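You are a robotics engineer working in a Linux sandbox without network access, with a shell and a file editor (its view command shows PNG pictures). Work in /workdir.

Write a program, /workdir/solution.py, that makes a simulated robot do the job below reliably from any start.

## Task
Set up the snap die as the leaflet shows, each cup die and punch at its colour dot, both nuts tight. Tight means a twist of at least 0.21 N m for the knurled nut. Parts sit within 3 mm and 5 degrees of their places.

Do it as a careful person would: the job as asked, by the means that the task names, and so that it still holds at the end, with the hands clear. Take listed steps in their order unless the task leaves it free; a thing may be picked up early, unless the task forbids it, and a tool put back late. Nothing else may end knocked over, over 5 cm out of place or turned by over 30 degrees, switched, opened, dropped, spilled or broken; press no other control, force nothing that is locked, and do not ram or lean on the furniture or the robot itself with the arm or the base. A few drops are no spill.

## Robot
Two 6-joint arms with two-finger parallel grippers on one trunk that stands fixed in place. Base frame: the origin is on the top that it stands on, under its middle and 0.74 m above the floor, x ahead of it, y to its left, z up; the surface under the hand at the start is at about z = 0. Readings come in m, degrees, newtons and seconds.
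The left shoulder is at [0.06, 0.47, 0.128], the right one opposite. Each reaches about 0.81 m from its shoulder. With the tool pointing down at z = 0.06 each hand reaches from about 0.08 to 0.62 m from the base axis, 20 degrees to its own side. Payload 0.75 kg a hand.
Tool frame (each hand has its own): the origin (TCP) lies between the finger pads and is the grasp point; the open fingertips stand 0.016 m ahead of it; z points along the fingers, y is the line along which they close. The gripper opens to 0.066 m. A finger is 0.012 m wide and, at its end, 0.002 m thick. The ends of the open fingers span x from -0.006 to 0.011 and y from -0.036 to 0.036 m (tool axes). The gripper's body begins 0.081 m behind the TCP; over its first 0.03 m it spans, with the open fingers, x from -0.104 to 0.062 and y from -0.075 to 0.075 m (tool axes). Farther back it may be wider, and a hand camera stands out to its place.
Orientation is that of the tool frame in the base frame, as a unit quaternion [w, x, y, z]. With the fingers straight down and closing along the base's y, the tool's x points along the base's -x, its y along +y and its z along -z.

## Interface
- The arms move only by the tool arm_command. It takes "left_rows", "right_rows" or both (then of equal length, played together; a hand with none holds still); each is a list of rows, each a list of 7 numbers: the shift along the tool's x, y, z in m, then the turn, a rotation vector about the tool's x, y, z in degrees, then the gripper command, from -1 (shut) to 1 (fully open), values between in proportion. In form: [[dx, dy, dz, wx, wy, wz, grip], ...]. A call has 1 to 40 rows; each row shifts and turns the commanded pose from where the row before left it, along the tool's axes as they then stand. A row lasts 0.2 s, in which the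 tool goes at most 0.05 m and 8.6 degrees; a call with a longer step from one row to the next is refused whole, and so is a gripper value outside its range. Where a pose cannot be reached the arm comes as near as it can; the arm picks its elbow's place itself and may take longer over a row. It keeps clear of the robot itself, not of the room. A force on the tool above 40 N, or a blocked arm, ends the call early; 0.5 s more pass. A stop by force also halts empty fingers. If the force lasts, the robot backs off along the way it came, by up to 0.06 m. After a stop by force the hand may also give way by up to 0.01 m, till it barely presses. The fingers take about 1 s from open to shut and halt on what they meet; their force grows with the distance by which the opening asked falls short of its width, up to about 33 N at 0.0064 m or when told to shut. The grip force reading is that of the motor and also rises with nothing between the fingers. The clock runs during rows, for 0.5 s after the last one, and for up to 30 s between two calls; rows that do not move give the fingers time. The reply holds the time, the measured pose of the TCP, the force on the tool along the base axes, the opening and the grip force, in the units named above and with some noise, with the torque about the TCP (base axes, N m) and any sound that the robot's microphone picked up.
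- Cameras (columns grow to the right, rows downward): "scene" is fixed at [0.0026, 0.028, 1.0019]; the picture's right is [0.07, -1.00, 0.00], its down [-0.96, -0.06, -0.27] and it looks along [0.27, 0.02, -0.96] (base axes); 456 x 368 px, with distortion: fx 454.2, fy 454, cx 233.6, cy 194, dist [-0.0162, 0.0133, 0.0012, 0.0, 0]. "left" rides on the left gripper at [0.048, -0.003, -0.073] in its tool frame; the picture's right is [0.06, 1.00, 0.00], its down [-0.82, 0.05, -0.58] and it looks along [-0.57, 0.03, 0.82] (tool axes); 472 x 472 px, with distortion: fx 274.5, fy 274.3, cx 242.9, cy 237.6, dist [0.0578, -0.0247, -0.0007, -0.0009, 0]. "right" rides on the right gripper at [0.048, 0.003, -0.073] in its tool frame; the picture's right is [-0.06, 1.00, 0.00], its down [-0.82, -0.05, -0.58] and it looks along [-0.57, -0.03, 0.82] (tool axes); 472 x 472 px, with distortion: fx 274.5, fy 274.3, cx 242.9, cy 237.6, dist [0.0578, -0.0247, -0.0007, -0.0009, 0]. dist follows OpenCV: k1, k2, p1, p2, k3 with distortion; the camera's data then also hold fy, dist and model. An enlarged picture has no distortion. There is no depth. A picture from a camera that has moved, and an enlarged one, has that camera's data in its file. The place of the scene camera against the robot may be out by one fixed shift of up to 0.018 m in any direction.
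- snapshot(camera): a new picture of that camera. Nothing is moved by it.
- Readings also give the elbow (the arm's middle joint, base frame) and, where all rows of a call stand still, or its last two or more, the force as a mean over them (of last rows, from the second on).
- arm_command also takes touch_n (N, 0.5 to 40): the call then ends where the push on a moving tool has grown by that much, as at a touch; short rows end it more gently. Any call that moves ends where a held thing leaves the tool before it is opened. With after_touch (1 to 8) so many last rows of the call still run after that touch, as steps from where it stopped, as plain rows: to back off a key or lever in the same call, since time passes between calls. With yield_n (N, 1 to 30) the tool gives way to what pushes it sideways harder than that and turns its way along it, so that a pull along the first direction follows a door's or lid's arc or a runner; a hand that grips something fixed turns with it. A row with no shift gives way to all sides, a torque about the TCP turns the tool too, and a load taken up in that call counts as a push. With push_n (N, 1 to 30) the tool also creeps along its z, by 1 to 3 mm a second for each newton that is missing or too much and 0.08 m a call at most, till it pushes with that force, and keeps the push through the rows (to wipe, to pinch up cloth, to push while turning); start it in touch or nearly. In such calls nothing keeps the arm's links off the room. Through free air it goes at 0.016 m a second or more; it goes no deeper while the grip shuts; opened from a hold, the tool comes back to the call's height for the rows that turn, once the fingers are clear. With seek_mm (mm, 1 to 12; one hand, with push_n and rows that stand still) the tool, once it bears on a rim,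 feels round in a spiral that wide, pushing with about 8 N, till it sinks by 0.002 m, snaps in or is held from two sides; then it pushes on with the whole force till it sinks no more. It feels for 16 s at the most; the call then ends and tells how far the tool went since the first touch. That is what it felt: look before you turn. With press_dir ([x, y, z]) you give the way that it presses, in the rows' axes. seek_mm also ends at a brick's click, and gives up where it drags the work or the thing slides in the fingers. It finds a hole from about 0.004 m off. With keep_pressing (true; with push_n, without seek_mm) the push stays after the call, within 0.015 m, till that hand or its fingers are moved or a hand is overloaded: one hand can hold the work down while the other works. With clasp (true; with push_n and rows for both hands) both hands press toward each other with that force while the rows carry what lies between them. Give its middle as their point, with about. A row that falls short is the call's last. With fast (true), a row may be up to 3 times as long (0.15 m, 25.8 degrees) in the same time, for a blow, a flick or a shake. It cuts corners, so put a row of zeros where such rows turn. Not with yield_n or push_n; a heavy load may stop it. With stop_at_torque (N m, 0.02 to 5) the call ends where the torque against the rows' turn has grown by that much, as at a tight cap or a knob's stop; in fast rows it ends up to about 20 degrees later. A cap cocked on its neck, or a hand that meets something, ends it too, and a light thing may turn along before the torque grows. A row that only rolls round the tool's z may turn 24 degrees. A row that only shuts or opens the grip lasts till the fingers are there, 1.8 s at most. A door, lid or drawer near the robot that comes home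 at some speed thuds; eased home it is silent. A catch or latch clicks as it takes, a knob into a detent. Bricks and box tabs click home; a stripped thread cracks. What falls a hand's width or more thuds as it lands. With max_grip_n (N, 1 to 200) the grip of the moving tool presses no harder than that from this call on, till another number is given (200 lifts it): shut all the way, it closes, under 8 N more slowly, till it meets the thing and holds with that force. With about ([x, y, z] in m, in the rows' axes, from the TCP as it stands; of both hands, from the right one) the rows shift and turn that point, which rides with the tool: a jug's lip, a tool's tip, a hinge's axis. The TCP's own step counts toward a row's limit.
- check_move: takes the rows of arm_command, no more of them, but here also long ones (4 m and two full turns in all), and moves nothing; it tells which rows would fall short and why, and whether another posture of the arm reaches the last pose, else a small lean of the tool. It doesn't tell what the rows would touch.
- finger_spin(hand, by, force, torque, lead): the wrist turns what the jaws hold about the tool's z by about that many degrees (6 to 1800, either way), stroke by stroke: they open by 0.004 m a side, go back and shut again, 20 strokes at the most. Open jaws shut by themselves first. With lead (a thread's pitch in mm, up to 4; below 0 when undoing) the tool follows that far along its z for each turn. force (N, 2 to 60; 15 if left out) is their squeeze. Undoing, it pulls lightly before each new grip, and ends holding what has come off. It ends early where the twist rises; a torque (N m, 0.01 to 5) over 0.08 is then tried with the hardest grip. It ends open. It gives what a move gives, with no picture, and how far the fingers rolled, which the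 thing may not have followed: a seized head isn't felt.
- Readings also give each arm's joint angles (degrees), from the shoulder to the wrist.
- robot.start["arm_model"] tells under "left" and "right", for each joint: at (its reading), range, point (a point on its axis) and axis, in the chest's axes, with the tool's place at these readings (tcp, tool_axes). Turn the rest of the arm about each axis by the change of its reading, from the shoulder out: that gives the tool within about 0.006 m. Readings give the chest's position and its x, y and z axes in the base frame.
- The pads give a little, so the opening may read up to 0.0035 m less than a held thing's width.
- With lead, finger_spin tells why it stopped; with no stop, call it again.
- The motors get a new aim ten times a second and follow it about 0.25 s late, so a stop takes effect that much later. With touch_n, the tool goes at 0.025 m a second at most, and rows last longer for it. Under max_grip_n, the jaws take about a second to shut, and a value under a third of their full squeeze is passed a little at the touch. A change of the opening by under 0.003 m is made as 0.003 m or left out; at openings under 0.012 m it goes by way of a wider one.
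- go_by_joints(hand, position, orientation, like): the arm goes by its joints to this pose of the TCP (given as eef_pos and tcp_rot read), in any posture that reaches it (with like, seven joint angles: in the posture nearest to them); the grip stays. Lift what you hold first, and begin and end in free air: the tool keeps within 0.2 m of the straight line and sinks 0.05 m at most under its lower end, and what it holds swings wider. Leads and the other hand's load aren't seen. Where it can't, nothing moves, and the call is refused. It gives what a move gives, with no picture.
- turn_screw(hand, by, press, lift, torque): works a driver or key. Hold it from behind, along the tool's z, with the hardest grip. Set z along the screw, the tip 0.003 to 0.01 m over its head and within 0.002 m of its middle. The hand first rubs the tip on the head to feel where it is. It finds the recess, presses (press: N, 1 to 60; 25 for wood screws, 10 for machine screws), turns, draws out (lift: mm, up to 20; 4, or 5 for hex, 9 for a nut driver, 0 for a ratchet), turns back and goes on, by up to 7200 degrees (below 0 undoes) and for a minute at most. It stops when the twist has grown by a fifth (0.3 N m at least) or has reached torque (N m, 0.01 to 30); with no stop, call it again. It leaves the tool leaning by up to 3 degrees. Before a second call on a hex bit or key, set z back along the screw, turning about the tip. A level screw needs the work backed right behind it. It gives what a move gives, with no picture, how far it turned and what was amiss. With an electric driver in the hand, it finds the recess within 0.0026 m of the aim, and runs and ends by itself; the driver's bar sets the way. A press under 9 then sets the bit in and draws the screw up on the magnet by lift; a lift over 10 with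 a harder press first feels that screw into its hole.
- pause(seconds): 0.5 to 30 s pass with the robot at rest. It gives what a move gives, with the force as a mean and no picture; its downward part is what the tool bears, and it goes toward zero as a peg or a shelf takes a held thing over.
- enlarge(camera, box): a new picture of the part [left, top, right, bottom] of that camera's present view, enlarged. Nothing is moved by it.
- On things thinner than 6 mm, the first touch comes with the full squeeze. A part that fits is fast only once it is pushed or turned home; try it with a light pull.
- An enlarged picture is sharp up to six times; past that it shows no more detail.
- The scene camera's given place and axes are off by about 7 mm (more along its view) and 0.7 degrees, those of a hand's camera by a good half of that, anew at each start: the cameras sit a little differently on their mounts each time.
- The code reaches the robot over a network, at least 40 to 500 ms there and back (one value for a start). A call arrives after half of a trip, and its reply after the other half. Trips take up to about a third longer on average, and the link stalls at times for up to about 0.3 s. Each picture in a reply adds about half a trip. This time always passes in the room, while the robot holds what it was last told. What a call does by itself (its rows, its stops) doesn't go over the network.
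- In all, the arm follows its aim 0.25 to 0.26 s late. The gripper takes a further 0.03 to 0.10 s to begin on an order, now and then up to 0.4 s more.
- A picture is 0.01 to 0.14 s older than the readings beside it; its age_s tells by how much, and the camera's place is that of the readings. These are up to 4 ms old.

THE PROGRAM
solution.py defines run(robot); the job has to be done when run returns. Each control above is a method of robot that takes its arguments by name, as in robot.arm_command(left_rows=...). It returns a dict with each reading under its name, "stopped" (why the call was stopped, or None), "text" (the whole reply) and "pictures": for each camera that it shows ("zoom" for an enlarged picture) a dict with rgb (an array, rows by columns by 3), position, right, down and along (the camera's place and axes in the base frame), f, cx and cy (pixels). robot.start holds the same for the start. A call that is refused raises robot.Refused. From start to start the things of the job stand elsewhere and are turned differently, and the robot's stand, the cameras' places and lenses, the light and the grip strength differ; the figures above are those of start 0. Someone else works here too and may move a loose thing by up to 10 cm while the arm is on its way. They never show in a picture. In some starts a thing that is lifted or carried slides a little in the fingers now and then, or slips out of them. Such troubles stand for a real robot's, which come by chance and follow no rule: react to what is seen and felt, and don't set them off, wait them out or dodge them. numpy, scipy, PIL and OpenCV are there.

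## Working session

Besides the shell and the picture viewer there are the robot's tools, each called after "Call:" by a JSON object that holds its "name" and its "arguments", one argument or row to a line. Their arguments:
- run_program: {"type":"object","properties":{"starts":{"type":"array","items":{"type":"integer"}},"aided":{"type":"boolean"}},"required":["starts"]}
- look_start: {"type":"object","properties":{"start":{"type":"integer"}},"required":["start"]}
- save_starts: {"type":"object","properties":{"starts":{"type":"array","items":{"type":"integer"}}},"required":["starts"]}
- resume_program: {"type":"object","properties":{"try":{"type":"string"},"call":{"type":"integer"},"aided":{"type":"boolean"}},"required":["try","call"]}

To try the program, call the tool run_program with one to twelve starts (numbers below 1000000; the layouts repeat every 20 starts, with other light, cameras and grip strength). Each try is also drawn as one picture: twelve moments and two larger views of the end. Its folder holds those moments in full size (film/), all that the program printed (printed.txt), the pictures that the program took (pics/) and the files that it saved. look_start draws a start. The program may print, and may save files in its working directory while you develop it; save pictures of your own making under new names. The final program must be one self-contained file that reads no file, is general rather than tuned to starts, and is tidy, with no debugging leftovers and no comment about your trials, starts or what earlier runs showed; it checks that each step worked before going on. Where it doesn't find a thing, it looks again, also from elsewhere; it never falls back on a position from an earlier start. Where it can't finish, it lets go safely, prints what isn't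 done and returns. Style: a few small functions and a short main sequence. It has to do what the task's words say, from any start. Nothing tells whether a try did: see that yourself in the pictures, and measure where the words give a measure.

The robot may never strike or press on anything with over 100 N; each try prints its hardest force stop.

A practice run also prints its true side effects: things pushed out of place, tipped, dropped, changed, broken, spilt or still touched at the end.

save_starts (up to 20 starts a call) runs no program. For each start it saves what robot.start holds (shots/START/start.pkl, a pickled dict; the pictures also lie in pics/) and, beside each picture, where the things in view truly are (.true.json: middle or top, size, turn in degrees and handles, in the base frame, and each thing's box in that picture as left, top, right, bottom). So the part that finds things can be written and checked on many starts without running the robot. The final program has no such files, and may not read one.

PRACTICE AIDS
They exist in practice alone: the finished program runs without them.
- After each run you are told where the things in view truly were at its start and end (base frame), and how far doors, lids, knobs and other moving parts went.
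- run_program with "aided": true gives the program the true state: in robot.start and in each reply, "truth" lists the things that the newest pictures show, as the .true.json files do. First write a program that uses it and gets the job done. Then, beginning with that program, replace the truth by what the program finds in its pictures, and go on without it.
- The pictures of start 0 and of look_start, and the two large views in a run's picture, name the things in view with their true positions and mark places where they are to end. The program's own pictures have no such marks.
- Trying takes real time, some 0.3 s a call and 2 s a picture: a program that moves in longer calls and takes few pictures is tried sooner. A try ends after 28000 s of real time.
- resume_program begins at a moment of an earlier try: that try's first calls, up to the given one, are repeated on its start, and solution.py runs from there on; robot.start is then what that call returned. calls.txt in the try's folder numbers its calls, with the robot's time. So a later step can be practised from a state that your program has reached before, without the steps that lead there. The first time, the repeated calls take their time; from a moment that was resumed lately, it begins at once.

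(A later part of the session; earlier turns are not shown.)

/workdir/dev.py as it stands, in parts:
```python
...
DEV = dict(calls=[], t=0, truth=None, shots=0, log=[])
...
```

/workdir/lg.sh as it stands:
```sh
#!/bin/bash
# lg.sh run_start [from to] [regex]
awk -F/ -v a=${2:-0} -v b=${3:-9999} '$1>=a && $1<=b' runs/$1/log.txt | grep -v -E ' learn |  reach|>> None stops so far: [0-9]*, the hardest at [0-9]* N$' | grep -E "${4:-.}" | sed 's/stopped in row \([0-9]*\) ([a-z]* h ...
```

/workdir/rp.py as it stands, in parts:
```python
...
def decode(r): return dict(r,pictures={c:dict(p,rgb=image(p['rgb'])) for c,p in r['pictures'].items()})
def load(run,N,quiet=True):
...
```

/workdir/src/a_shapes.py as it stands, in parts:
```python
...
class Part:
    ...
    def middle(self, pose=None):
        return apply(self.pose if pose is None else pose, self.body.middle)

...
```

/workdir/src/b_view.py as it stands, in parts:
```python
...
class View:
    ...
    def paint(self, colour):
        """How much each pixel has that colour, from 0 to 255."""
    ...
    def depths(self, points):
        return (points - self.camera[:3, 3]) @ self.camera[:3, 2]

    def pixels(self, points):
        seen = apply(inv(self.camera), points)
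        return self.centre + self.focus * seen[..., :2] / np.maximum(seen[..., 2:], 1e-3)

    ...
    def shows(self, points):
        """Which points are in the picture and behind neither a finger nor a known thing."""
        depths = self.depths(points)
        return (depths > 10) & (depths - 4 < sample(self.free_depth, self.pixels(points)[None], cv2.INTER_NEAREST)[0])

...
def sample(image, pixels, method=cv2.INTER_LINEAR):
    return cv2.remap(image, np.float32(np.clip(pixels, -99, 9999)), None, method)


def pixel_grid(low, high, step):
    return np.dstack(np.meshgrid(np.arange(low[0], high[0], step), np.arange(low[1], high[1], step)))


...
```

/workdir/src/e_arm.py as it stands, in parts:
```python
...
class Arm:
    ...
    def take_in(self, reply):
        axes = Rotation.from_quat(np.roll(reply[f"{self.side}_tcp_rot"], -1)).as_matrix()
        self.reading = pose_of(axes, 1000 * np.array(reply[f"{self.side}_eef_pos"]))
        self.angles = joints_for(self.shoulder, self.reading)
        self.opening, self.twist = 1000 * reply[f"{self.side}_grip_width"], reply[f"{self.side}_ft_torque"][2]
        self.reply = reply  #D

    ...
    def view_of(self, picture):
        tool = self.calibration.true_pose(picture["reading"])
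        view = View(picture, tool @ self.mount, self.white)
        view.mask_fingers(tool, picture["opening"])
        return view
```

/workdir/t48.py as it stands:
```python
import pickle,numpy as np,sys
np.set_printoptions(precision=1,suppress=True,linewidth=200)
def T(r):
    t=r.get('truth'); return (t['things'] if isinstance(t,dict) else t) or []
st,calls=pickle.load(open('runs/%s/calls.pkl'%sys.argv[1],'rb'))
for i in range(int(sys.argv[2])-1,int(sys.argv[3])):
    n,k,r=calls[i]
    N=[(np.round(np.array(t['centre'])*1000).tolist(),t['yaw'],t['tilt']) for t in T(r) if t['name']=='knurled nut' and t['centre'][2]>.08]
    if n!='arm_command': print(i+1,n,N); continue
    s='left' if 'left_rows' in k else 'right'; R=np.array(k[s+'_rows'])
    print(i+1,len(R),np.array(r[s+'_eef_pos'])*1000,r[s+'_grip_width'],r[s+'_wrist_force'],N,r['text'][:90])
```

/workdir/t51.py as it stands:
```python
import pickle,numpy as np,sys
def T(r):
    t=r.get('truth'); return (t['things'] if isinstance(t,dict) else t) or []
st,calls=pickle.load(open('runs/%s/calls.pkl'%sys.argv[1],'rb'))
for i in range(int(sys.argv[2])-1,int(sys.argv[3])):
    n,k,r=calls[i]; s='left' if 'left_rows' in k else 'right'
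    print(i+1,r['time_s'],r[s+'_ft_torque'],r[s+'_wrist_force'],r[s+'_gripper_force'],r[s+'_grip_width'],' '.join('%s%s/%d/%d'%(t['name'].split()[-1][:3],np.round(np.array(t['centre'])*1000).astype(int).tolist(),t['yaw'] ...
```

Call:
{"name": "run_program", "arguments": {
  "starts": [1008,1014,1009,1015,1037,228,248,234],
  "aided": true
}}

```text
start 1008: the program ran to its end; ended at 1150 s after 371 calls; force stops 0; side effects: none; picture: runs/039_start1008/film.png
truly, at the start (base frame, m): cup die middle [0.178, 0.252, 0.013], turned 93.0 degrees; snap punch middle [0.419, -0.327, 0.034], turned -112.0 degrees; cup die middle [0.146, 0.168, 0.013], turned 52.0 degrees; snap punch middle [0.384, -0.116, 0.034], turned -166.0 degrees; cup die middle [0.282, 0.366, 0.022], turned 156.0 degrees; snap punch middle [0.347, -0.291, 0.034], turned 128.0 degrees; die spring middle [0.342, 0.332, 0.032], turned -77.0 degrees; die spring middle [0.34, 0.276, 0.032], turned 155.0 degrees; edge guide middle [0.169, -0.008, 0.007], turned -88.0 degrees; punch plate middle [0.464, -0.051, 0.024], turned 88.0 degrees; knurled nut middle [0.212, -0.17, 0.016], turned -23.0 degrees; knurled nut middle [0.292, -0.28, 0.016], turned -76.0 degrees; die bolster middle [0.315, 0.005, 0.057], turned -90.0 degrees; snap die kit board middle [0.345, 0.005, 0.025], turned -90.0 degrees; snap die leaflet middle [0.623, 0.034, 0.133], turned -90.0 degrees
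truly, at the end (base frame, m): cup die middle [0.307, 0.039, 0.033], turned 92.0 degrees; snap punch middle [0.419, -0.327, 0.034], turned -112.0 degrees; cup die middle [0.146, 0.168, 0.013], turned 52.0 degrees; snap punch middle [0.384, -0.116, 0.034], turned -166.0 degrees; cup die middle [0.307, -0.029, 0.033], turned 9.0 degrees; snap punch middle [0.347, -0.291, 0.034], turned 128.0 degrees; die spring middle [0.342, 0.332, 0.032], turned -77.0 degrees; die spring middle [0.34, 0.276, 0.032], turned 155.0 degrees; edge guide middle [0.169, -0.008, 0.007], turned -88.0 degrees; punch plate middle [0.464, -0.051, 0.024], turned 88.0 degrees; knurled nut middle [0.212, -0.17, 0.016], turned -23.0 degrees; knurled nut middle [0.292, -0.28, 0.016], turned -76.0 degrees; orange t-shirt middle [0.351, -0.518, 0.038], its own corners (two of the hem, then the upper outer ends) [[0.359, -0.598, 0.006], [0.347, -0.527, 0.005], [0.449, -0.469, 0.005], [0.275, -0.573, 0.005]], the middle of its top edge [0.375, -0.431, 0.012], 20% lying open; pressing basket middle [0.36, -0.522, 0.05], turned 0.0 degrees; die bolster middle [0.315, 0.005, 0.057], turned -90.0 degrees; snap die kit board middle [0.345, 0.005, 0.025], turned -90.0 degrees
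green cup die: it is not where it was
yellow cup die: it is not where it was
yellow cup die: it is not where it was
yellow cup die: it is not where it was
yellow cup die: it is not where it was
yellow cup die: it is not where it was
yellow cup die: it is not where it was
yellow cup die: it is not where it was
yellow cup die: it is not where it was
yellow cup die: it is not where it was
yellow cup die: it is not where it was
Stopped: the yellow cup die was not found.
Not in place: punch plate, edge guide, spring, spring, red punch, yellow punch, green punch, nut, nut, yellow cup die.

start 1014: the program ran to its end; ended at 1452 s after 533 calls; force stops 0; side effects: none; picture: runs/039_start1014/film.png
truly, at the start (base frame, m): cup die middle [0.239, 0.22, 0.022], turned -115.0 degrees; snap punch middle [0.343, -0.335, 0.034], turned 20.0 degrees; cup die middle [0.141, 0.104, 0.013], turned 44.0 degrees; snap punch middle [0.436, -0.183, 0.034], turned -71.0 degrees; cup die middle [0.249, 0.301, 0.022], turned 28.0 degrees; snap punch middle [0.44, -0.267, 0.034], turned -150.0 degrees; die spring middle [0.477, 0.25, 0.032], turned -153.0 degrees; die spring middle [0.329, 0.175, 0.032], turned -76.0 degrees; edge guide middle [0.111, -0.095, 0.007], turned -114.0 degrees; punch plate middle [0.435, -0.045, 0.025], turned -90.0 degrees; knurled nut middle [0.284, -0.244, 0.016], turned 139.0 degrees; knurled nut middle [0.285, -0.295, 0.016], turned -90.0 degrees; die bolster middle [0.315, -0.045, 0.057], turned -90.0 degrees; snap die kit board middle [0.345, -0.045, 0.025], turned -90.0 degrees; snap die leaflet middle [0.612, -0.045, 0.133], turned -90.0 degrees
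truly, at the end (base frame, m): cup die middle [0.307, -0.011, 0.033], turned -177.0 degrees; snap punch middle [0.307, -0.011, 0.079], turned 122.0 degrees; cup die middle [0.307, -0.045, 0.033], turned -97.0 degrees; snap punch middle [0.307, -0.045, 0.079], turned -58.0 degrees; cup die middle [0.307, -0.079, 0.033], turned 90.0 degrees; snap punch middle [0.307, -0.079, 0.079], turned -149.0 degrees; die spring middle [0.307, 0.04, 0.053], turned -153.0 degrees; die spring middle [0.307, -0.129, 0.053], turned -60.0 degrees; edge guide middle [0.344, -0.045, 0.038], turned -90.0 degrees; punch plate middle [0.307, -0.045, 0.084], turned -90.0 degrees; knurled nut middle [0.307, 0.04, 0.099], turned -176.0 degrees; knurled nut middle [0.307, -0.13, 0.099], turned -160.0 degrees; orange t-shirt middle [0.351, -0.568, 0.038], its own corners (two of the hem, then the upper outer ends) [[0.359, -0.648, 0.006], [0.347, -0.577, 0.005], [0.449, -0.519, 0.005], [0.275, -0.623, 0.005]], the middle of its top edge [0.375, -0.481, 0.012], 20% lying open; pressing basket middle [0.36, -0.572, 0.05], turned 0.0 degrees; die bolster middle [0.315, -0.045, 0.057], turned -90.0 degrees; snap die kit board middle [0.345, -0.045, 0.025], turned -90.0 degrees
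green cup die: it is not under the hand
green cup die: it is not where it was
yellow cup die: it does not sit right
The snap die is set up.

start 1009: the program ran to its end; ended at 1074 s after 487 calls; force stops 0; side effects: none; picture: runs/039_start1009/film.png
truly, at the start (base frame, m): cup die middle [0.23, 0.223, 0.022], turned 101.0 degrees; snap punch middle [0.314, -0.347, 0.034], turned -25.0 degrees; cup die middle [0.262, 0.145, 0.022], turned -99.0 degrees; snap punch middle [0.417, -0.208, 0.034], turned -61.0 degrees; cup die middle [0.237, 0.305, 0.022], turned -30.0 degrees; snap punch middle [0.426, -0.318, 0.034], turned -12.0 degrees; die spring middle [0.401, 0.296, 0.032], turned -69.0 degrees; die spring middle [0.391, 0.128, 0.032], turned -124.0 degrees; edge guide middle [0.132, -0.046, 0.007], turned 110.0 degrees; punch plate middle [0.435, -0.045, 0.025], turned -90.0 degrees; knurled nut middle [0.213, -0.214, 0.016], turned -107.0 degrees; knurled nut middle [0.26, -0.306, 0.016], turned -100.0 degrees; die bolster middle [0.315, -0.045, 0.057], turned -90.0 degrees; snap die kit board middle [0.345, -0.045, 0.025], turned -90.0 degrees; snap die leaflet middle [0.618, -0.025, 0.133], turned -88.0 degrees
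truly, at the end (base frame, m): cup die middle [0.307, -0.012, 0.033], turned 115.0 degrees; snap punch middle [0.306, -0.011, 0.079], turned 47.0 degrees; cup die middle [0.307, -0.045, 0.033], turned -153.0 degrees; snap punch middle [0.307, -0.046, 0.079], turned -44.0 degrees; cup die middle [0.307, -0.079, 0.033], turned -161.0 degrees; snap punch middle [0.307, -0.079, 0.079], turned -12.0 degrees; die spring middle [0.308, 0.04, 0.053], turned -76.0 degrees; die spring middle [0.307, -0.13, 0.053], turned -151.0 degrees; edge guide middle [0.344, -0.045, 0.038], turned 90.0 degrees; punch plate middle [0.307, -0.046, 0.084], turned -90.0 degrees; knurled nut middle [0.307, 0.04, 0.099], turned -98.0 degrees; knurled nut middle [0.307, -0.13, 0.099], turned -170.0 degrees; orange t-shirt middle [0.351, -0.568, 0.038], its own corners (two of the hem, then the upper outer ends) [[0.359, -0.648, 0.006], [0.347, -0.577, 0.005], [0.449, -0.519, 0.005], [0.275, -0.623, 0.005]], the middle of its top edge [0.375, -0.481, 0.012], 20% lying open; pressing basket middle [0.36, -0.572, 0.05], turned 0.0 degrees; die bolster middle [0.315, -0.046, 0.057], turned -90.0 degrees; snap die kit board middle [0.345, -0.045, 0.025], turned -90.0 degrees
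red cup die: it is not where it was
edge guide: it slipped out of the fingers
The snap die is set up.

start 1015: the program ran to its end; ended at 1068 s after 473 calls; force stops 0; side effects: none; picture: runs/039_start1015/film.png
truly, at the start (base frame, m): cup die middle [0.285, 0.18, 0.024], turned -90.0 degrees; snap punch middle [0.352, -0.334, 0.034], turned -19.0 degrees; cup die middle [0.218, 0.151, 0.022], turned 169.0 degrees; snap punch middle [0.41, -0.137, 0.034], turned -86.0 degrees; cup die middle [0.253, 0.323, 0.022], turned -62.0 degrees; snap punch middle [0.439, -0.285, 0.034], turned -72.0 degrees; die spring middle [0.436, 0.268, 0.032], turned -109.0 degrees; die spring middle [0.349, 0.145, 0.032], turned 65.0 degrees; edge guide middle [0.204, -0.113, 0.016], turned 144.0 degrees; punch plate middle [0.474, 0.042, 0.021], turned -88.0 degrees; knurled nut middle [0.263, -0.19, 0.016], turned -25.0 degrees; knurled nut middle [0.236, -0.24, 0.016], turned -167.0 degrees; die bolster middle [0.315, -0.045, 0.057], turned -90.0 degrees; snap die kit board middle [0.345, -0.045, 0.025], turned -90.0 degrees; snap die leaflet middle [0.612, -0.045, 0.133], turned -90.0 degrees
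truly, at the end (base frame, m): cup die middle [0.313, -0.019, 0.044], turned -114.0 degrees; snap punch middle [0.307, -0.011, 0.081], turned 44.0 degrees; cup die middle [0.307, -0.045, 0.033], turned 165.0 degrees; snap punch middle [0.308, -0.045, 0.079], turned -79.0 degrees; cup die middle [0.307, -0.08, 0.033], turned 15.0 degrees; snap punch middle [0.307, -0.08, 0.079], turned -77.0 degrees; die spring middle [0.307, 0.04, 0.053], turned -132.0 degrees; die spring middle [0.307, -0.13, 0.053], turned 44.0 degrees; edge guide middle [0.344, -0.045, 0.038], turned 90.0 degrees; punch plate middle [0.308, -0.046, 0.084], turned -90.0 degrees; knurled nut middle [0.307, 0.04, 0.099], turned 114.0 degrees; knurled nut middle [0.307, -0.13, 0.099], turned 126.0 degrees; orange t-shirt middle [0.351, -0.568, 0.038], its own corners (two of the hem, then the upper outer ends) [[0.359, -0.648, 0.006], [0.347, -0.577, 0.005], [0.449, -0.519, 0.005], [0.275, -0.623, 0.005]], the middle of its top edge [0.375, -0.481, 0.012], 20% lying open; pressing basket middle [0.36, -0.572, 0.05], turned 0.0 degrees; die bolster middle [0.315, -0.045, 0.057], turned -90.0 degrees; snap die kit board middle [0.345, -0.045, 0.025], turned -90.0 degrees
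nut: it slipped out of the fingers
Not in place: red cup die.

start 1037: the program ran to its end; ended at 1375 s after 599 calls; force stops 0; side effects: none; picture: runs/039_start1037/film.png
truly, at the start (base frame, m): cup die middle [0.158, 0.116, 0.013], turned 93.0 degrees; snap punch middle [0.307, -0.39, 0.034], turned 85.0 degrees; cup die middle [0.208, 0.092, 0.022], turned 95.0 degrees; snap punch middle [0.309, -0.209, 0.034], turned -84.0 degrees; cup die middle [0.197, 0.233, 0.022], turned 28.0 degrees; snap punch middle [0.355, -0.339, 0.034], turned 116.0 degrees; die spring middle [0.459, 0.271, 0.032], turned -43.0 degrees; die spring middle [0.366, 0.133, 0.032], turned 115.0 degrees; edge guide middle [0.145, -0.007, 0.007], turned 106.0 degrees; punch plate middle [0.427, -0.063, 0.025], turned 103.0 degrees; knurled nut middle [0.221, -0.174, 0.016], turned -47.0 degrees; knurled nut middle [0.187, -0.316, 0.016], turned -49.0 degrees; die bolster middle [0.315, -0.045, 0.057], turned -90.0 degrees; snap die kit board middle [0.345, -0.045, 0.025], turned -90.0 degrees; snap die leaflet middle [0.621, -0.123, 0.133], turned -89.0 degrees
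truly, at the end (base frame, m): cup die middle [0.307, -0.012, 0.033], turned -48.0 degrees; snap punch middle [0.307, -0.012, 0.079], turned -178.0 degrees; cup die middle [0.307, -0.046, 0.033], turned 9.0 degrees; snap punch middle [0.307, -0.047, 0.079], turned -66.0 degrees; cup die middle [0.307, -0.08, 0.033], turned -85.0 degrees; snap punch middle [0.307, -0.08, 0.079], turned 75.0 degrees; die spring middle [0.308, 0.039, 0.053], turned -40.0 degrees; die spring middle [0.307, -0.131, 0.053], turned 119.0 degrees; edge guide middle [0.345, -0.046, 0.038], turned 90.0 degrees; punch plate middle [0.307, -0.046, 0.084], turned 90.0 degrees; knurled nut middle [0.308, 0.039, 0.099], turned -7.0 degrees; knurled nut middle [0.307, -0.131, 0.099], turned -102.0 degrees; orange t-shirt middle [0.351, -0.568, 0.038], its own corners (two of the hem, then the upper outer ends) [[0.359, -0.648, 0.006], [0.347, -0.577, 0.005], [0.449, -0.519, 0.005], [0.275, -0.623, 0.005]], the middle of its top edge [0.375, -0.481, 0.012], 20% lying open; pressing basket middle [0.36, -0.572, 0.05], turned 0.0 degrees; die bolster middle [0.315, -0.046, 0.057], turned -90.0 degrees; snap die kit board middle [0.345, -0.045, 0.025], turned -90.0 degrees
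edge guide: the arm was stopped on its way
The snap die is set up.

start 228: the program ran to its end; ended at 1270 s after 505 calls; force stops 0; side effects: none; picture: runs/039_start228/film.png
truly, at the start (base frame, m): cup die middle [0.178, 0.252, 0.013], turned 93.0 degrees; snap punch middle [0.419, -0.327, 0.034], turned -112.0 degrees; cup die middle [0.146, 0.168, 0.013], turned 52.0 degrees; snap punch middle [0.384, -0.116, 0.034], turned -166.0 degrees; cup die middle [0.282, 0.366, 0.022], turned 156.0 degrees; snap punch middle [0.347, -0.291, 0.034], turned 128.0 degrees; die spring middle [0.342, 0.332, 0.032], turned -77.0 degrees; die spring middle [0.34, 0.276, 0.032], turned 155.0 degrees; edge guide middle [0.169, -0.008, 0.007], turned -88.0 degrees; punch plate middle [0.464, -0.051, 0.024], turned 88.0 degrees; knurled nut middle [0.212, -0.17, 0.016], turned -23.0 degrees; knurled nut middle [0.292, -0.28, 0.016], turned -76.0 degrees; die bolster middle [0.315, 0.005, 0.057], turned -90.0 degrees; snap die kit board middle [0.345, 0.005, 0.025], turned -90.0 degrees; snap die leaflet middle [0.623, 0.034, 0.133], turned -90.0 degrees
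truly, at the end (base frame, m): cup die middle [0.307, 0.039, 0.033], turned 94.0 degrees; snap punch middle [0.307, 0.039, 0.079], turned 173.0 degrees; cup die middle [0.307, 0.005, 0.033], turned 97.0 degrees; snap punch middle [0.307, 0.005, 0.079], turned -123.0 degrees; cup die middle [0.307, -0.029, 0.033], turned -141.0 degrees; snap punch middle [0.307, -0.029, 0.079], turned 174.0 degrees; die spring middle [0.307, 0.089, 0.053], turned -78.0 degrees; die spring middle [0.307, -0.08, 0.053], turned 56.0 degrees; edge guide middle [0.344, 0.004, 0.038], turned -90.0 degrees; punch plate middle [0.307, 0.005, 0.084], turned 90.0 degrees; knurled nut middle [0.307, 0.09, 0.099], turned -39.0 degrees; knurled nut middle [0.307, -0.08, 0.099], turned -103.0 degrees; orange t-shirt middle [0.351, -0.518, 0.038], its own corners (two of the hem, then the upper outer ends) [[0.359, -0.598, 0.006], [0.347, -0.527, 0.005], [0.449, -0.469, 0.005], [0.275, -0.573, 0.005]], the middle of its top edge [0.375, -0.431, 0.012], 20% lying open; pressing basket middle [0.36, -0.522, 0.05], turned 0.0 degrees; die bolster middle [0.315, 0.005, 0.057], turned -90.0 degrees; snap die kit board middle [0.345, 0.005, 0.025], turned -90.0 degrees
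edge guide: the fingers could not get at it
The snap die is set up.

start 248: the program ran to its end; ended at 1544 s after 572 calls; force stops 0; side effects: none; picture: runs/039_start248/film.png
truly, at the start (base frame, m): cup die middle [0.178, 0.252, 0.013], turned 93.0 degrees; snap punch middle [0.419, -0.327, 0.034], turned -112.0 degrees; cup die middle [0.146, 0.168, 0.013], turned 52.0 degrees; snap punch middle [0.384, -0.116, 0.034], turned -166.0 degrees; cup die middle [0.282, 0.366, 0.022], turned 156.0 degrees; snap punch middle [0.347, -0.291, 0.034], turned 128.0 degrees; die spring middle [0.342, 0.332, 0.032], turned -77.0 degrees; die spring middle [0.34, 0.276, 0.032], turned 155.0 degrees; edge guide middle [0.169, -0.008, 0.007], turned -88.0 degrees; punch plate middle [0.464, -0.051, 0.024], turned 88.0 degrees; knurled nut middle [0.212, -0.17, 0.016], turned -23.0 degrees; knurled nut middle [0.292, -0.28, 0.016], turned -76.0 degrees; die bolster middle [0.315, 0.005, 0.057], turned -90.0 degrees; snap die kit board middle [0.345, 0.005, 0.025], turned -90.0 degrees; snap die leaflet middle [0.623, 0.034, 0.133], turned -90.0 degrees
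truly, at the end (base frame, m): cup die middle [0.307, 0.039, 0.033], turned 94.0 degrees; snap punch middle [0.306, 0.039, 0.079], turned -71.0 degrees; cup die middle [0.307, 0.005, 0.033], turned -83.0 degrees; snap punch middle [0.306, 0.005, 0.079], turned -95.0 degrees; cup die middle [0.306, -0.029, 0.033], turned -130.0 degrees; snap punch middle [0.307, -0.028, 0.079], turned -171.0 degrees; die spring middle [0.307, 0.09, 0.053], turned -76.0 degrees; die spring middle [0.306, -0.08, 0.053], turned 144.0 degrees; edge guide middle [0.344, 0.005, 0.038], turned 90.0 degrees; punch plate middle [0.307, 0.005, 0.084], turned 90.0 degrees; knurled nut middle [0.307, 0.09, 0.099], turned -35.0 degrees; knurled nut middle [0.307, -0.08, 0.099], turned -91.0 degrees; orange t-shirt middle [0.351, -0.518, 0.038], its own corners (two of the hem, then the upper outer ends) [[0.359, -0.598, 0.006], [0.347, -0.527, 0.005], [0.449, -0.469, 0.005], [0.275, -0.573, 0.005]], the middle of its top edge [0.375, -0.431, 0.012], 20% lying open; pressing basket middle [0.36, -0.522, 0.05], turned 0.0 degrees; die bolster middle [0.315, 0.005, 0.057], turned -90.0 degrees; snap die kit board middle [0.345, 0.005, 0.025], turned -90.0 degrees
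green cup die: it is not where it was
The snap die is set up.

start 234: the program ran to its end; ended at 1151 s after 505 calls; force stops 0; side effects: none; picture: runs/039_start234/film.png
truly, at the start (base frame, m): cup die middle [0.239, 0.22, 0.022], turned -115.0 degrees; snap punch middle [0.343, -0.335, 0.034], turned 20.0 degrees; cup die middle [0.141, 0.104, 0.013], turned 44.0 degrees; snap punch middle [0.436, -0.183, 0.034], turned -71.0 degrees; cup die middle [0.249, 0.301, 0.022], turned 28.0 degrees; snap punch middle [0.44, -0.267, 0.034], turned -150.0 degrees; die spring middle [0.477, 0.25, 0.032], turned -153.0 degrees; die spring middle [0.329, 0.175, 0.032], turned -76.0 degrees; edge guide middle [0.111, -0.095, 0.007], turned -114.0 degrees; punch plate middle [0.435, -0.045, 0.025], turned -90.0 degrees; knurled nut middle [0.284, -0.244, 0.016], turned 139.0 degrees; knurled nut middle [0.285, -0.295, 0.016], turned -90.0 degrees; die bolster middle [0.315, -0.045, 0.057], turned -90.0 degrees; snap die kit board middle [0.345, -0.045, 0.025], turned -90.0 degrees; snap die leaflet middle [0.612, -0.045, 0.133], turned -90.0 degrees
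truly, at the end (base frame, m): cup die middle [0.307, -0.011, 0.033], turned -87.0 degrees; snap punch middle [0.307, -0.011, 0.079], turned -51.0 degrees; cup die middle [0.306, -0.045, 0.033], turned 106.0 degrees; snap punch middle [0.307, -0.044, 0.079], turned -39.0 degrees; cup die middle [0.307, -0.079, 0.033], turned -102.0 degrees; snap punch middle [0.307, -0.078, 0.079], turned -149.0 degrees; die spring middle [0.307, 0.039, 0.053], turned -151.0 degrees; die spring middle [0.306, -0.13, 0.053], turned -62.0 degrees; edge guide middle [0.344, -0.045, 0.038], turned -90.0 degrees; punch plate middle [0.307, -0.045, 0.084], turned -90.0 degrees; knurled nut middle [0.307, 0.04, 0.099], turned 80.0 degrees; knurled nut middle [0.307, -0.13, 0.099], turned -119.0 degrees; orange t-shirt middle [0.351, -0.568, 0.038], its own corners (two of the hem, then the upper outer ends) [[0.359, -0.648, 0.006], [0.347, -0.577, 0.005], [0.449, -0.519, 0.005], [0.275, -0.623, 0.005]], the middle of its top edge [0.375, -0.481, 0.012], 20% lying open; pressing basket middle [0.36, -0.572, 0.05], turned 0.0 degrees; die bolster middle [0.315, -0.045, 0.057], turned -90.0 degrees; snap die kit board middle [0.345, -0.045, 0.025], turned -90.0 degrees
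yellow cup die: it is not where it was
The snap die is set up.
```

```bash
cd /workdir; W=150 ./lg.sh 039_start1008 0 400 'find|==|inspect|TROUBLE|move' | grep -vE 'find (spring|nut|.*punch|edge)' | head -50
```

```text
42/111 find green cup die 0.80 E(0 -0.2 -2.6) t2:0
42/111 find red cup die 0.72 E(0.1 -0.3 -0.4) t4:0
42/111 == green cup die [-32.9 360.9 23.9]
45/152 inspect 0.06 0.00 E(63.1 -5.2 -0.5) t0:0
47/156 inspect 0.06 0.00 E(66.0 10.8 -0.5) t0:0
47/156 find green cup die 0.84 E(0.2 0 0.1) t1:0
47/156 TROUBLE it is not where it was
47/156 == green cup die [-98.8 350.1 26.7]
49/160 inspect 0.90 0.84 E(0.3 0.5 -0.5) t0:0
49/160 move left True 0.71 [-98.7 351.9 38.5] [-0.1 0 -1.0] [-7.3 -35.2 52.4] [-0.1 0 -1.0]
67/196 == red cup die [-136.6 246.9 17.2]
70/204 inspect 0.83 0.77 E(1.0 0 -0.6) t0:0
70/204 move left True 0.23 [-135.5 244.1 28.4] [0 0 -1.0] [-7.6 31.3 51.2] [0 0 -1.0]
93/253 find yellow cup die 0.37 E(92.6 -122.0 -11.2) t168:0
93/253 == yellow cup die [84.8 -156.9 17.4]
96/276 inspect 0.06 0.00 E(97.4 -139.7 -9.9) t168:0
98/280 inspect 0.10 0.04 E(89.3 -140.1 -9.9) t168:0
98/280 TROUBLE it is not where it was
169/480 find yellow cup die 0.37 E(94.4 -139.6 -10.4) t175:0
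169/480 == yellow cup die [86.4 -174.1 18.1]
172/504 inspect 0.45 0.22 E(63.0 -101.0 -14.4) t87:0
174/508 inspect 0.21 0.15 E(94.5 -161.3 -11.5) t180:0
174/508 find yellow cup die 0.33 E(91.1 -102.8 -15.7) t87:0
174/508 TROUBLE it is not where it was
174/508 == yellow cup die [85.4 -132.9 17.5]
176/525 inspect 0.47 0.13 E(75.8 -56.6 -14.4) t88:0
178/529 inspect 0.06 0.00 E(98.0 -95.2 -14.3) t87:0
178/529 find yellow cup die 0.44 E(75.9 -56.0 -14.7) t89:0
178/529 TROUBLE it is not where it was
178/529 == yellow cup die [72.4 -90.9 18.4]
180/546 inspect 0.06 0.00 E(69.6 -69.5 -14.4) t88:0
182/550 inspect 0.44 0.34 E(51.2 -70.6 -13.9) t91:0
184/554 inspect 0.43 0.11 E(52.7 -87.3 -12.6) t99:0
184/554 find yellow cup die 0.49 E(33.7 -74.1 -13.0) t94:0
184/554 TROUBLE it is not where it was
184/554 == yellow cup die [26.9 -112.5 19.7]
186/572 inspect 0.06 0.00 E(35.0 -78.0 -13.4) t94:0
188/576 inspect 0.47 0.31 E(71.1 -68.5 -14.3) t87:0
190/582 inspect 0.06 0.00 E(31.6 -70.5 -13.4) t94:0
190/582 find yellow cup die 0.51 E(-126.9 -8.5 -13.6) t157:0
190/582 TROUBLE it is not where it was
190/582 == yellow cup die [-133.1 -42.3 15.2]
193/606 inspect 0.48 0.42 E(-125.8 -15.7 -9.0) t158:0
195/611 inspect 0.45 0.39 E(-138.6 -21.0 -18.0) t158:0
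197/615 inspect 0.50 0.44 E(-132.4 -18.8 -18.0) t160:0
197/615 TROUBLE it is not where it was
204/637 find yellow cup die 0.39 E(21.9 -70.1 71.7) t161:0
204/637 == yellow cup die [15.3 -104.6 100.4]
206/652 inspect 0.06 0.00 E(22.4 -70.9 71.4) t161:0
208/656 inspect 0.09 0.03 E(11.4 -81.3 71.9) t161:0
```

```bash
cd /workdir; python jolt.py 'runs/039*' | cut -c1-130; W=150 ./lg.sh 039_start1015 300 480 '==|TROUBLE|twist|False|check' | head -40
```

```text
runs/039_start1008
runs/039_start1009
runs/039_start1014
runs/039_start1015
  293 nut ['0:-15/t21'] rows22 roll39 grip-1.0 []
runs/039_start1037
  143 edge guide ['0:-5/t1'] rows21 roll65 grip-0.2 []
  284 red cup die ['0:-6/t0'] rows1 roll0 grip-1.0 []
runs/039_start228
runs/039_start234
runs/039_start248
313/768 lower False [-8.6 85.0 100.2] [-0.3 0.8 2.4]
361/866 stroke 151.23 False [0 -1.1 -1.9] 27.20 -0.49 nut y114 z99
373/883 twist [0 33.0 33.0 32.0 24.0] [-0.1 2.8 -0.1] nut y114 z99
380/893 twist [0 46.0] [-2.2 -0.3 1.0] nut y114 z99
384/898 == nut [-78.7 -195.2 17.9]
449/1028 stroke 148.10 False [1.1 0.9 1.6] 26.80 -0.33 nut y127 z99
463/1044 twist [0 28.0 18.0 19.0 13.0 0 10.0 29.0 43.0] [-2.3 -0.8 0.2] nut y126 z99
472/1063 check green cup die [77.9 98.9] [82.8 100.0] E(0.3 0.4 1.3) t0:0
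472/1063 check red cup die [35.5 100.0] [18.0 100.0] E(-5.7 7.4 -9.7) t0:2
472/1063 check yellow cup die [75.9 100.0] [77.2 100.0] E(0.3 -0.6 1.3) t0:0
472/1063 check edge guide [0 0] [0 0] E(-0.7 -0.6 1.8) t0:0
472/1063 check spring [8.4 3.7] [67.2 60.3] E(0.3 -0.6 2.3) t0:0
472/1063 check spring [67.0 62.1] [0.6 1.1] E(0.3 -0.6 2.3) t0:0
472/1063 check punch plate [19.2 14.1] [21.0 13.0] E(-0.7 0.4 1.8) t0:0
472/1063 check yellow punch [40.7 100.0] [53.3 100.0] E(-0.7 -0.6 0.8) t0:0
472/1063 check green punch [39.9 100.0] [82.4 100.0] E(0.3 0.4 0.8) t0:0
472/1063 check red punch [85.0 100.0] [82.4 100.0] E(0.3 -0.6 -1.2) t0:2
472/1063 check nut [11.5 3.8] [24.0 100.0] E(0.3 -0.6 1.8) t0:0
472/1063 check nut [26.0 100.0] [1.0 1.6] E(0.3 -0.6 1.8) t0:0
```

```bash
cd /workdir; W=170 ./lg.sh 039_start1015 278 300 '.' | grep -v '!!' | head -20; python t51.py 039_start1015 290 294 | cut -c1-360; python t48.py 039_start1015 288 296
```

```text
278/670 inhand 0.73 29.03 [-0.6 0.1 -0.7 -0.3 -0.6 0]
278/670 die 0.67 106.39 [-0.4 0.3 1.0 0 0 0.1]
278/670 lineup [0.3 0.4 -1.2 0.2 0 -0.1] E(-0.8 1.0 0.2) t0:1
279/674 lower False [-8.6 34.5 59.8] [0.6 1.9 1.6]
283/678 die 0.66 151.14 [-0.2 0.2 0.2 0 0 -0.1]
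283/678 seated 0.71 0.84 [-0.1 0 0.5 0.3 -0.4 0] E(-0.1 0.2 -0.8) t0:0
283/678 == nut [-51.4 -146.1 18.9]
285/700 ways [32.1 54.3 75.0] [32.6 54.7 75.3] [52.9 91.5 100.8] [53.1 91.8 101.1]
285/700 inspect 1.07 1.01 E(-0.7 -0.8 -0.3) t0:0
285/700 move right True 0.54 [-52.6 -146.0 29.9] [-0.3 0 -1.0] [-8.1 85.0 118.3] [-0.3 0 -1.0]
287/704 ways [48.1 86.6 99.4] [48.1 86.6 99.4] [28.2 51.5 74.8] [28.2 51.5 74.8]
287/704 track 0.99 E(-1.0 -0.8 -0.3) t0:0
289/708 grasp [0.3 -0.1 -2.8 0 0.1 0.1]
290/709 grasp [0.4 -0.1 -0.1 0 0.1 0.1]
292/712 lifted 27.60 [5.6 0 20.5]
293/715   >> row12: the held thing left the tool row12: the held thing left the tool
293/715 TROUBLE it slipped out of the fingers
298/730 find nut 0.77 E(3.3 -4.4 -6.0) t1:0
298/730 == nut [118.3 -95.5 12.5]
290 709.1 [-0.1, 0.04, 0.04] [1.0, 0.5, 1.0] 0.1 0.0428 die[307,-11,33]/-70/0 pun[307,-11,79]/42/0 die[307,-45,33]/179/0 pun[307,-45,79]/-79/0 die[307,-79,33]/17/0 pun[307,-79,79]/-71/0 pla[307,-45,84]/-90/0 bol[315,-45,57]/-90/0 
291 710.4 [0.04, 0.02, -0.01] [-0.7, -1.7, 5.3] 31.5 0.0276 die[307,-11,33]/-70/0 pun[307,-11,79]/42/0 die[307,-45,33]/179/0 pun[307,-45,79]/-79/0 die[307,-79,33]/17/0 pun[307,-79,79]/-71/0 pla[307,-45,84]/-90/0 bol[315,-45,57]/-90/0 
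292 711.8 [0.08, -0.08, 0.01] [0.2, -0.4, -3.8] 31.8 0.0276 die[307,-11,33]/-70/0 pun[307,-11,79]/42/0 die[307,-45,33]/179/0 pun[307,-45,79]/-79/0 die[307,-79,33]/17/0 pun[307,-79,79]/-71/0 pla[307,-45,84]/-90/0 bol[315,-45,57]/-90/0 
293 715.3 [-0.09, 0.07, 0.0] [1.2, 1.9, 1.6] 24.1 0.0 die[313,-19,44]/-114/2 pun[308,-11,81]/43/2 die[310,-45,39]/164/21 pun[308,-45,79]/-79/0 die[307,-80,33]/15/0 pun[307,-80,79]/-77/0 pla[308,-46,84]/-90/0 bol[315,-45,57]/-90/0 stopped in row 12 (right hand): the held thing left the tool
294 720.7 [-0.04, 0.1, -0.03] [0.0, 0.8, 1.4] 0.0 0.0656 die[313,-19,44]/-114/2 pun[308,-11,81]/43/2 die[310,-45,39]/164/21 pun[308,-45,79]/-79/0 die[307,-80,33]/15/0 pun[307,-80,79]/-77/0 pla[308,-46,84]/-90/0 bol[315,-45,57]/-90/0 
288 9 [ 263.9 -195.    42.6] 0.0428 [-0.8, -0.7, 0.6] [] 
289 4 [ 263.4 -194.2   31.9] 0.0428 [0.7, 1.5, 2.3] [] 
290 2 [ 263.3 -194.1   29.3] 0.0428 [1.0, 0.5, 1.0] [] 
291 1 [ 262.9 -194.4   28.4] 0.0276 [-0.7, -1.7, 5.3] [] 
292 4 [ 263.8 -193.9   60.7] 0.0276 [0.2, -0.4, -3.8] [] 
293 22 [316.3 -16.5 156.7] 0.0 [1.2, 1.9, 1.6] [] stopped in row 12 (right hand): the held thing left the tool; the commanded pose is now th
294 23 [ 225.1 -417.3  195.5] 0.0656 [0.0, 0.8, 1.4] [] 
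295 19 [295.2  50.9 175.5] 0.066 [1.0, -1.1, 2.5] [] 
296 snapshot []
```

```bash
cd /workdir; cat rp.py; cat t32.py; cat sh.py
```

```text
# import rp; rp.load(run, ncalls) -> replays and exposes everything in rp.G
import sys,glob,pickle,os,cv2
def source(extra=''):
    G={}
    s=''.join(open(f).read() for f in sorted(glob.glob('/workdir/src/*.py')))+open('/workdir/dev.py').read()+extra
    open('/workdir/v/replay_src.py','w').write(s); exec(compile(s,'/workdir/v/replay_src.py','exec'),G); return G
class End(BaseException): pass
RUN=['']
def image(x): return cv2.imread(RUN[0]+'/'+x) if isinstance(x,str) else cv2.imdecode(x,1)
def decode(r): return dict(r,pictures={c:dict(p,rgb=image(p['rgb'])) for c,p in r['pictures'].items()})
def load(run,N,quiet=True):
    RUN[0]=run; G=source(); G['DEV'].update(getattr(sys,'DEVX',{})); st,calls=pickle.load(open(run+'/calls.pkl','rb'))
    os.system('rm -rf /workdir/v/r; mkdir -p /workdir/v/r'); G['DEV']['replay']='/workdir/v/r/'
    G['NOTES']=[]
    if quiet: G['note']=lambda *a,**k:G['NOTES'].append(a)
    class R:
        Refused=type('Refused',(Exception,),{}); start=st; i=0
        def __getattr__(s,name):
            def call(**k):
                if s.i>=min(N,len(calls)): raise End()
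                n,_,r=calls[s.i]
                if n!=name: print('diverged at',s.i,n,name); raise End()
                s.i+=1; return decode(r)
            return call
    try: G['run'](R())
    except End: pass
    G['calls']=calls; G['bench']=G['DEV']['bench']; return G
# t32.py 'glob' : survey regression
import sys,rp,glob,numpy as np,time
def T(r):
    t=r.get('truth'); return (t['things'] if isinstance(t,dict) else t) or []
for d in sorted(glob.glob(sys.argv[1])):
    N=int([l for l in open(d+'/log.txt') if ' == ' in l or 'TROUBLE' in l][0].split('/')[0])
    N=min(N,int([l for l in open(d+'/log.txt') if ' find ' in l][0].split('/')[0]))
    notes=[]; t0=time.time()
    src=rp.source
    def source(extra=''):
        G=src(extra); G['_notes']=notes; return G
    G=rp.load(d,N,quiet='collect'); b=G['bench']; B=G['DEV']['B']
    tr=[t for c in G['calls'][:N] for t in T(c[2])]
    out=[]
    sc={}
    for a in G['NOTES']:
        if a[0]=='find': sc.setdefault(a[1],[]).append(a[2])
    for p in b.loose:
        if p.pose is None: out.append('MISSING '+p.name); continue
        c=G['apply'](p.pose,(0,0,G['HT'][p.kind]/2)); e=min(np.linalg.norm(np.array(t['centre'])*1000-B-c) for t in tr if t['name']==G['NM'][p.kind])
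        if e>9: out.append('OFF %s %.0f'%(p.name,e))
    print(d[5:],out,'green %s'%['%.2f'%sc.get(n,[0])[0] for n in ('green cup die','green punch')],'least %.2f'%min(min(v) for v in sc.values()),'%.0fs'%(time.time()-t0),flush=True)
# sh.py folder regex [cols] [size] : montage of dev shots
import sys,glob,re,cv2,numpy as np
F=[f for d in sys.argv[1].split(',') for f in sorted(glob.glob(d+'/s0*.jpg')+glob.glob(d+'/s1*.jpg')) if re.search(sys.argv[2],f.split('/')[-1])]; c=int(sys.argv[3]) if len(sys.argv)>3 else 6; z=int(sys.argv[4]) if len(sys.argv)>4 else 300
I=[cv2.resize(cv2.imread(f),(z,z),interpolation=cv2.INTER_AREA) for f in F]
while len(I)%c: I.append(I[0]*0)
cv2.imwrite('/workdir/v/a.png',np.vstack([np.hstack(I[i:i+c]) for i in range(0,len(I),c)])); print(len(F))
```

```bash
cd /workdir; cat > t52.py <<'E'
# t52.py run ncalls x y z : crops round a world point in all own pictures up to ncalls
import rp,sys,pickle,cv2,numpy as np
run='runs/'+sys.argv[1]; G=rp.load(run,42); globals().update({k:v for k,v in G.items() if not k.startswith('__')})
P=np.array(list(map(float,sys.argv[3:6]))); out=[]; V=[]
for i,(n,k,r) in enumerate(calls[:int(sys.argv[2])]):
    if n!='snapshot': continue
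    arm=[a for a in bench.arms if a.side==k['camera']][0]; r=rp.decode(r); arm.take_in(r)
    v=arm.view_of(dict(r['pictures'][arm.side],reading=arm.reading,opening=arm.opening))
    if not v.shows(P[None])[0] or v.depths(P)>420: continue
    V.append((i+1,v)); u=v.pixels(P); s=v.focus[0]/v.depths(P); g=u+pixel_grid((-100,-100),(100,100),1)*s*.25
    im=np.uint8(sample(v.rgb,g))[::-1,::-1,::-1].copy(); m=cv2.cvtColor(sample(v.paint('yellow'),g)[::-1,::-1].copy(),cv2.COLOR_GRAY2BGR)
    cv2.putText(im,'%d d%d'%(i+1,v.depths(P)),(3,16),0,.5,(0,0,255),1); out.append(np.vstack([im,m]))
pickle.dump([(i,v.__dict__) for i,v in V],open('v/views.pkl','wb'))
print(len(out),[a.white for a in bench.arms]); cv2.imwrite('v/a.png',np.hstack(out[:8]))
E
python t52.py 039_start1008 130 -169 163 17
```

```text
Traceback (most recent call last):
  File "/workdir/t52.py", line 7, in <module>
    arm=[a for a in bench.arms if a.side==k['camera']][0]; r=rp.decode(r); arm.take_in(r)
                                                                           ~~~~~~~~~~~^^^
  File "/workdir/v/replay_src.py", line 795, in take_in
    axes = Rotation.from_quat(np.roll(reply[f"{self.side}_tcp_rot"], -1)).as_matrix()
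                                      ~~~~~^^^^^^^^^^^^^^^^^^^^^^^^
KeyError: 'left_tcp_rot'
```

View /workdir/v/a.png

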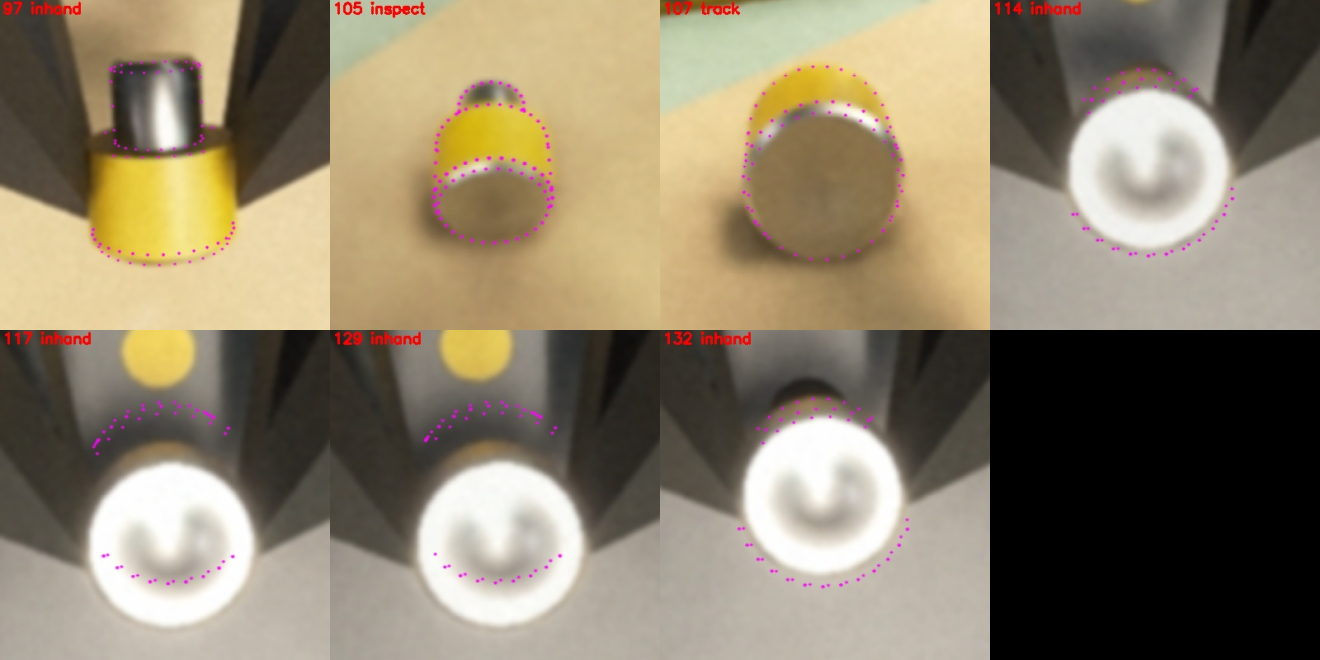

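```bash
cd /workdir; python - <<'E'
s=open('t52.py').read()
s=s.replace("    if n!='snapshot': continue\n","    if n!='snapshot': last=r; continue\n").replace("arm.take_in(r)","arm.take_in(last)")
open('t52.py','w').write(s)
E
python t52.py 039_start1008 130 -169 163 17
```

```text
7 [array([1., 1., 1.], dtype=float32), array([1., 1., 1.], dtype=float32)]
```

View /workdir/v/a.png

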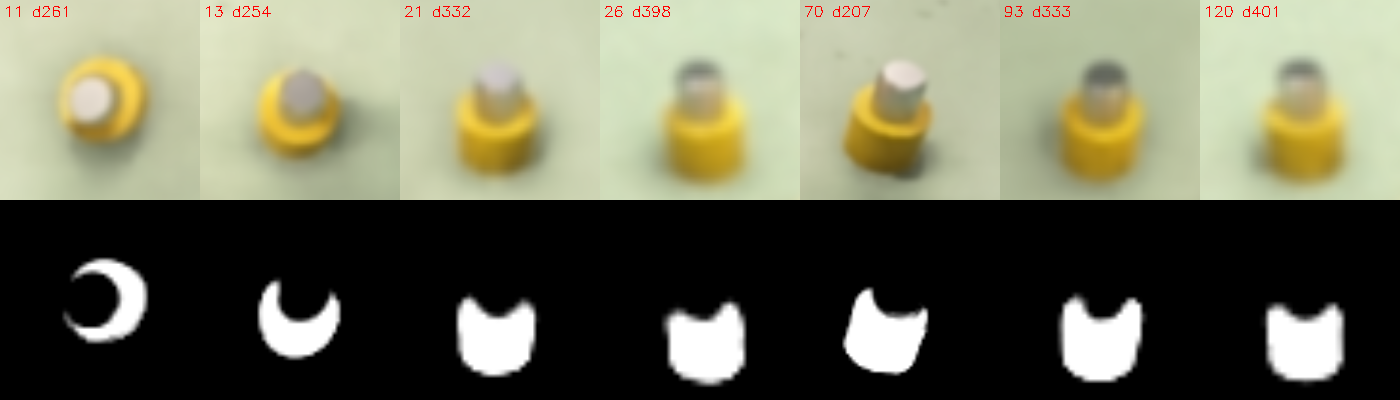

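```bash
cd /workdir; grep -E '^42/.* find' runs/039_start1008/log.txt | cut -c1-100; grep -E '^42/.* find (yellow|nut)' runs/039_start2[24]8/log.txt | cut -c1-120; cat > t53.py <<'E'
# t53.py run : the survey's candidates
import rp,sys,numpy as np
run='runs/'+sys.argv[1]
src=rp.source
def source(extra=''):
    return src('''
_s=sightings
def sightings(views,part,*a):
    r=_s(views,part,*a); DEV.setdefault('cands',{})[part.name]=(part,r); DEV['views']=views; return r
''')
rp.source=source
G=rp.load(run,42); D=G['DEV']
for n,(p,r) in D['cands'].items():
    if p.colour!='yellow': continue
    seen=[]
    for s in r:
        m=p.middle(s.pose)
        if s.score>.3 and all(np.linalg.norm(m-x)>15 for x in seen): seen.append(m); print(n,'%.2f %.2f'%(s.score,s.share),m,'t%.0f'%G['slant'](s.pose))
E
python t53.py 039_start1008
```

```text
42/111 find edge guide 0.97 E(1.0 1.0 -3.5) t85:90
42/111 find nut 0.88 E(0.1 -0.4 5.6) t178:0
42/111 find red punch 0.84 E(4.4 0.2 1.3) t6:0
42/111 find spring 0.81 E(-0.4 0.5 0.6) t0:0
42/111 find green cup die 0.80 E(-0.0 -0.2 -2.6) t2:0
42/111 find spring 0.78 E(1.1 -0.0 -0.7) t1:0
42/111 find yellow punch 0.76 E(-238.1 279.9 -8.9) t173:0
42/111 find red cup die 0.72 E(0.1 -0.3 -0.4) t4:0
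42/111 find green punch 0.71 E(2.5 2.3 1.5) t6:0
42/111 find punch plate 0.70 E(1.0 0.1 -0.5) t24:25
42/111 find nut 0.66 E(2.2 0.3 -1.6) t3:0
runs/039_start228/log.txt:42/110 find nut 0.91 E(0.8 1.1 0.5) t1:0
runs/039_start228/log.txt:42/110 find yellow cup die 0.83 E(-0.2 -0.3 -0.4) t177:180
runs/039_start228/log.txt:42/110 find nut 0.73 E(1.9 -1.4 -3.8) t3:0
runs/039_start228/log.txt:42/110 find yellow punch 0.47 E(-0.9 0.1 1.1) t1:0
runs/039_start248/log.txt:42/116 find nut 0.94 E(0.2 -0.6 5.4) t179:0
runs/039_start248/log.txt:42/116 find nut 0.88 E(2.4 -0.9 -4.3) t3:0
runs/039_start248/log.txt:42/116 find yellow cup die 0.78 E(0.4 -0.4 -0.7) t179:180
runs/039_start248/log.txt:42/116 find yellow punch 0.77 E(-0.1 0.6 3.4) t2:0
edge guide 0.97 0.91 [-145.   -12.     3.5] t85
edge guide 0.66 0.65 [-146.6   -0.7   15.2] t85
yellow punch 0.76 0.79 [-169.5  161.3    5.3] t173
yellow punch 0.55 0.46 [-149.3   27.2   11.4] t85
yellow punch 0.53 0.93 [  69.5 -121.1   58.1] t1
yellow punch 0.49 0.45 [-146.1   -1.9   12.1] t78
yellow punch 0.46 0.57 [-100.  -166.2   21.7] t90
yellow punch 0.44 0.48 [-145.2  -29.8   12.2] t78
yellow punch 0.41 0.33 [-138.7  -54.8    9.3] t82
yellow punch 0.36 0.29 [ -23.  -288.6   19. ] t81
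nut 0.88 0.95 [-102.9 -175.4   19.1] t178
nut 0.66 0.83 [ -21.  -284.8   16.8] t3
nut 0.64 0.74 [-141.5  -41.6   11.3] t91
nut 0.63 0.77 [-143.9   19.3   14.8] t42
nut 0.62 0.70 [-143.1  -11.8   15.7] t88
nut 0.59 0.71 [-148.9    2.4   15.4] t87
nut 0.40 0.50 [-137.3  -57.5   14.2] t79
nut 0.36 0.52 [-169.4  162.8   14.8] t86
yellow cup die 0.74 0.71 [-168.9  164.     7.2] t179
yellow cup die 0.60 0.78 [-144.   -22.    10.7] t91
yellow cup die 0.54 0.56 [-140.   -55.7    7.6] t94
yellow cup die 0.53 0.76 [ -99.7 -173.6   18.9] t95
yellow cup die 0.53 0.52 [-145.9   -4.5   12.2] t86
yellow cup die 0.48 0.48 [-147.4   12.7   12. ] t86
yellow cup die 0.37 0.32 [ -22.3 -287.9   17.6] t85
yellow cup die 0.31 0.83 [  66.1 -327.1   17.1] t173
yellow cup die 0.31 0.26 [-143.4  -38.9    8.4] t92
```

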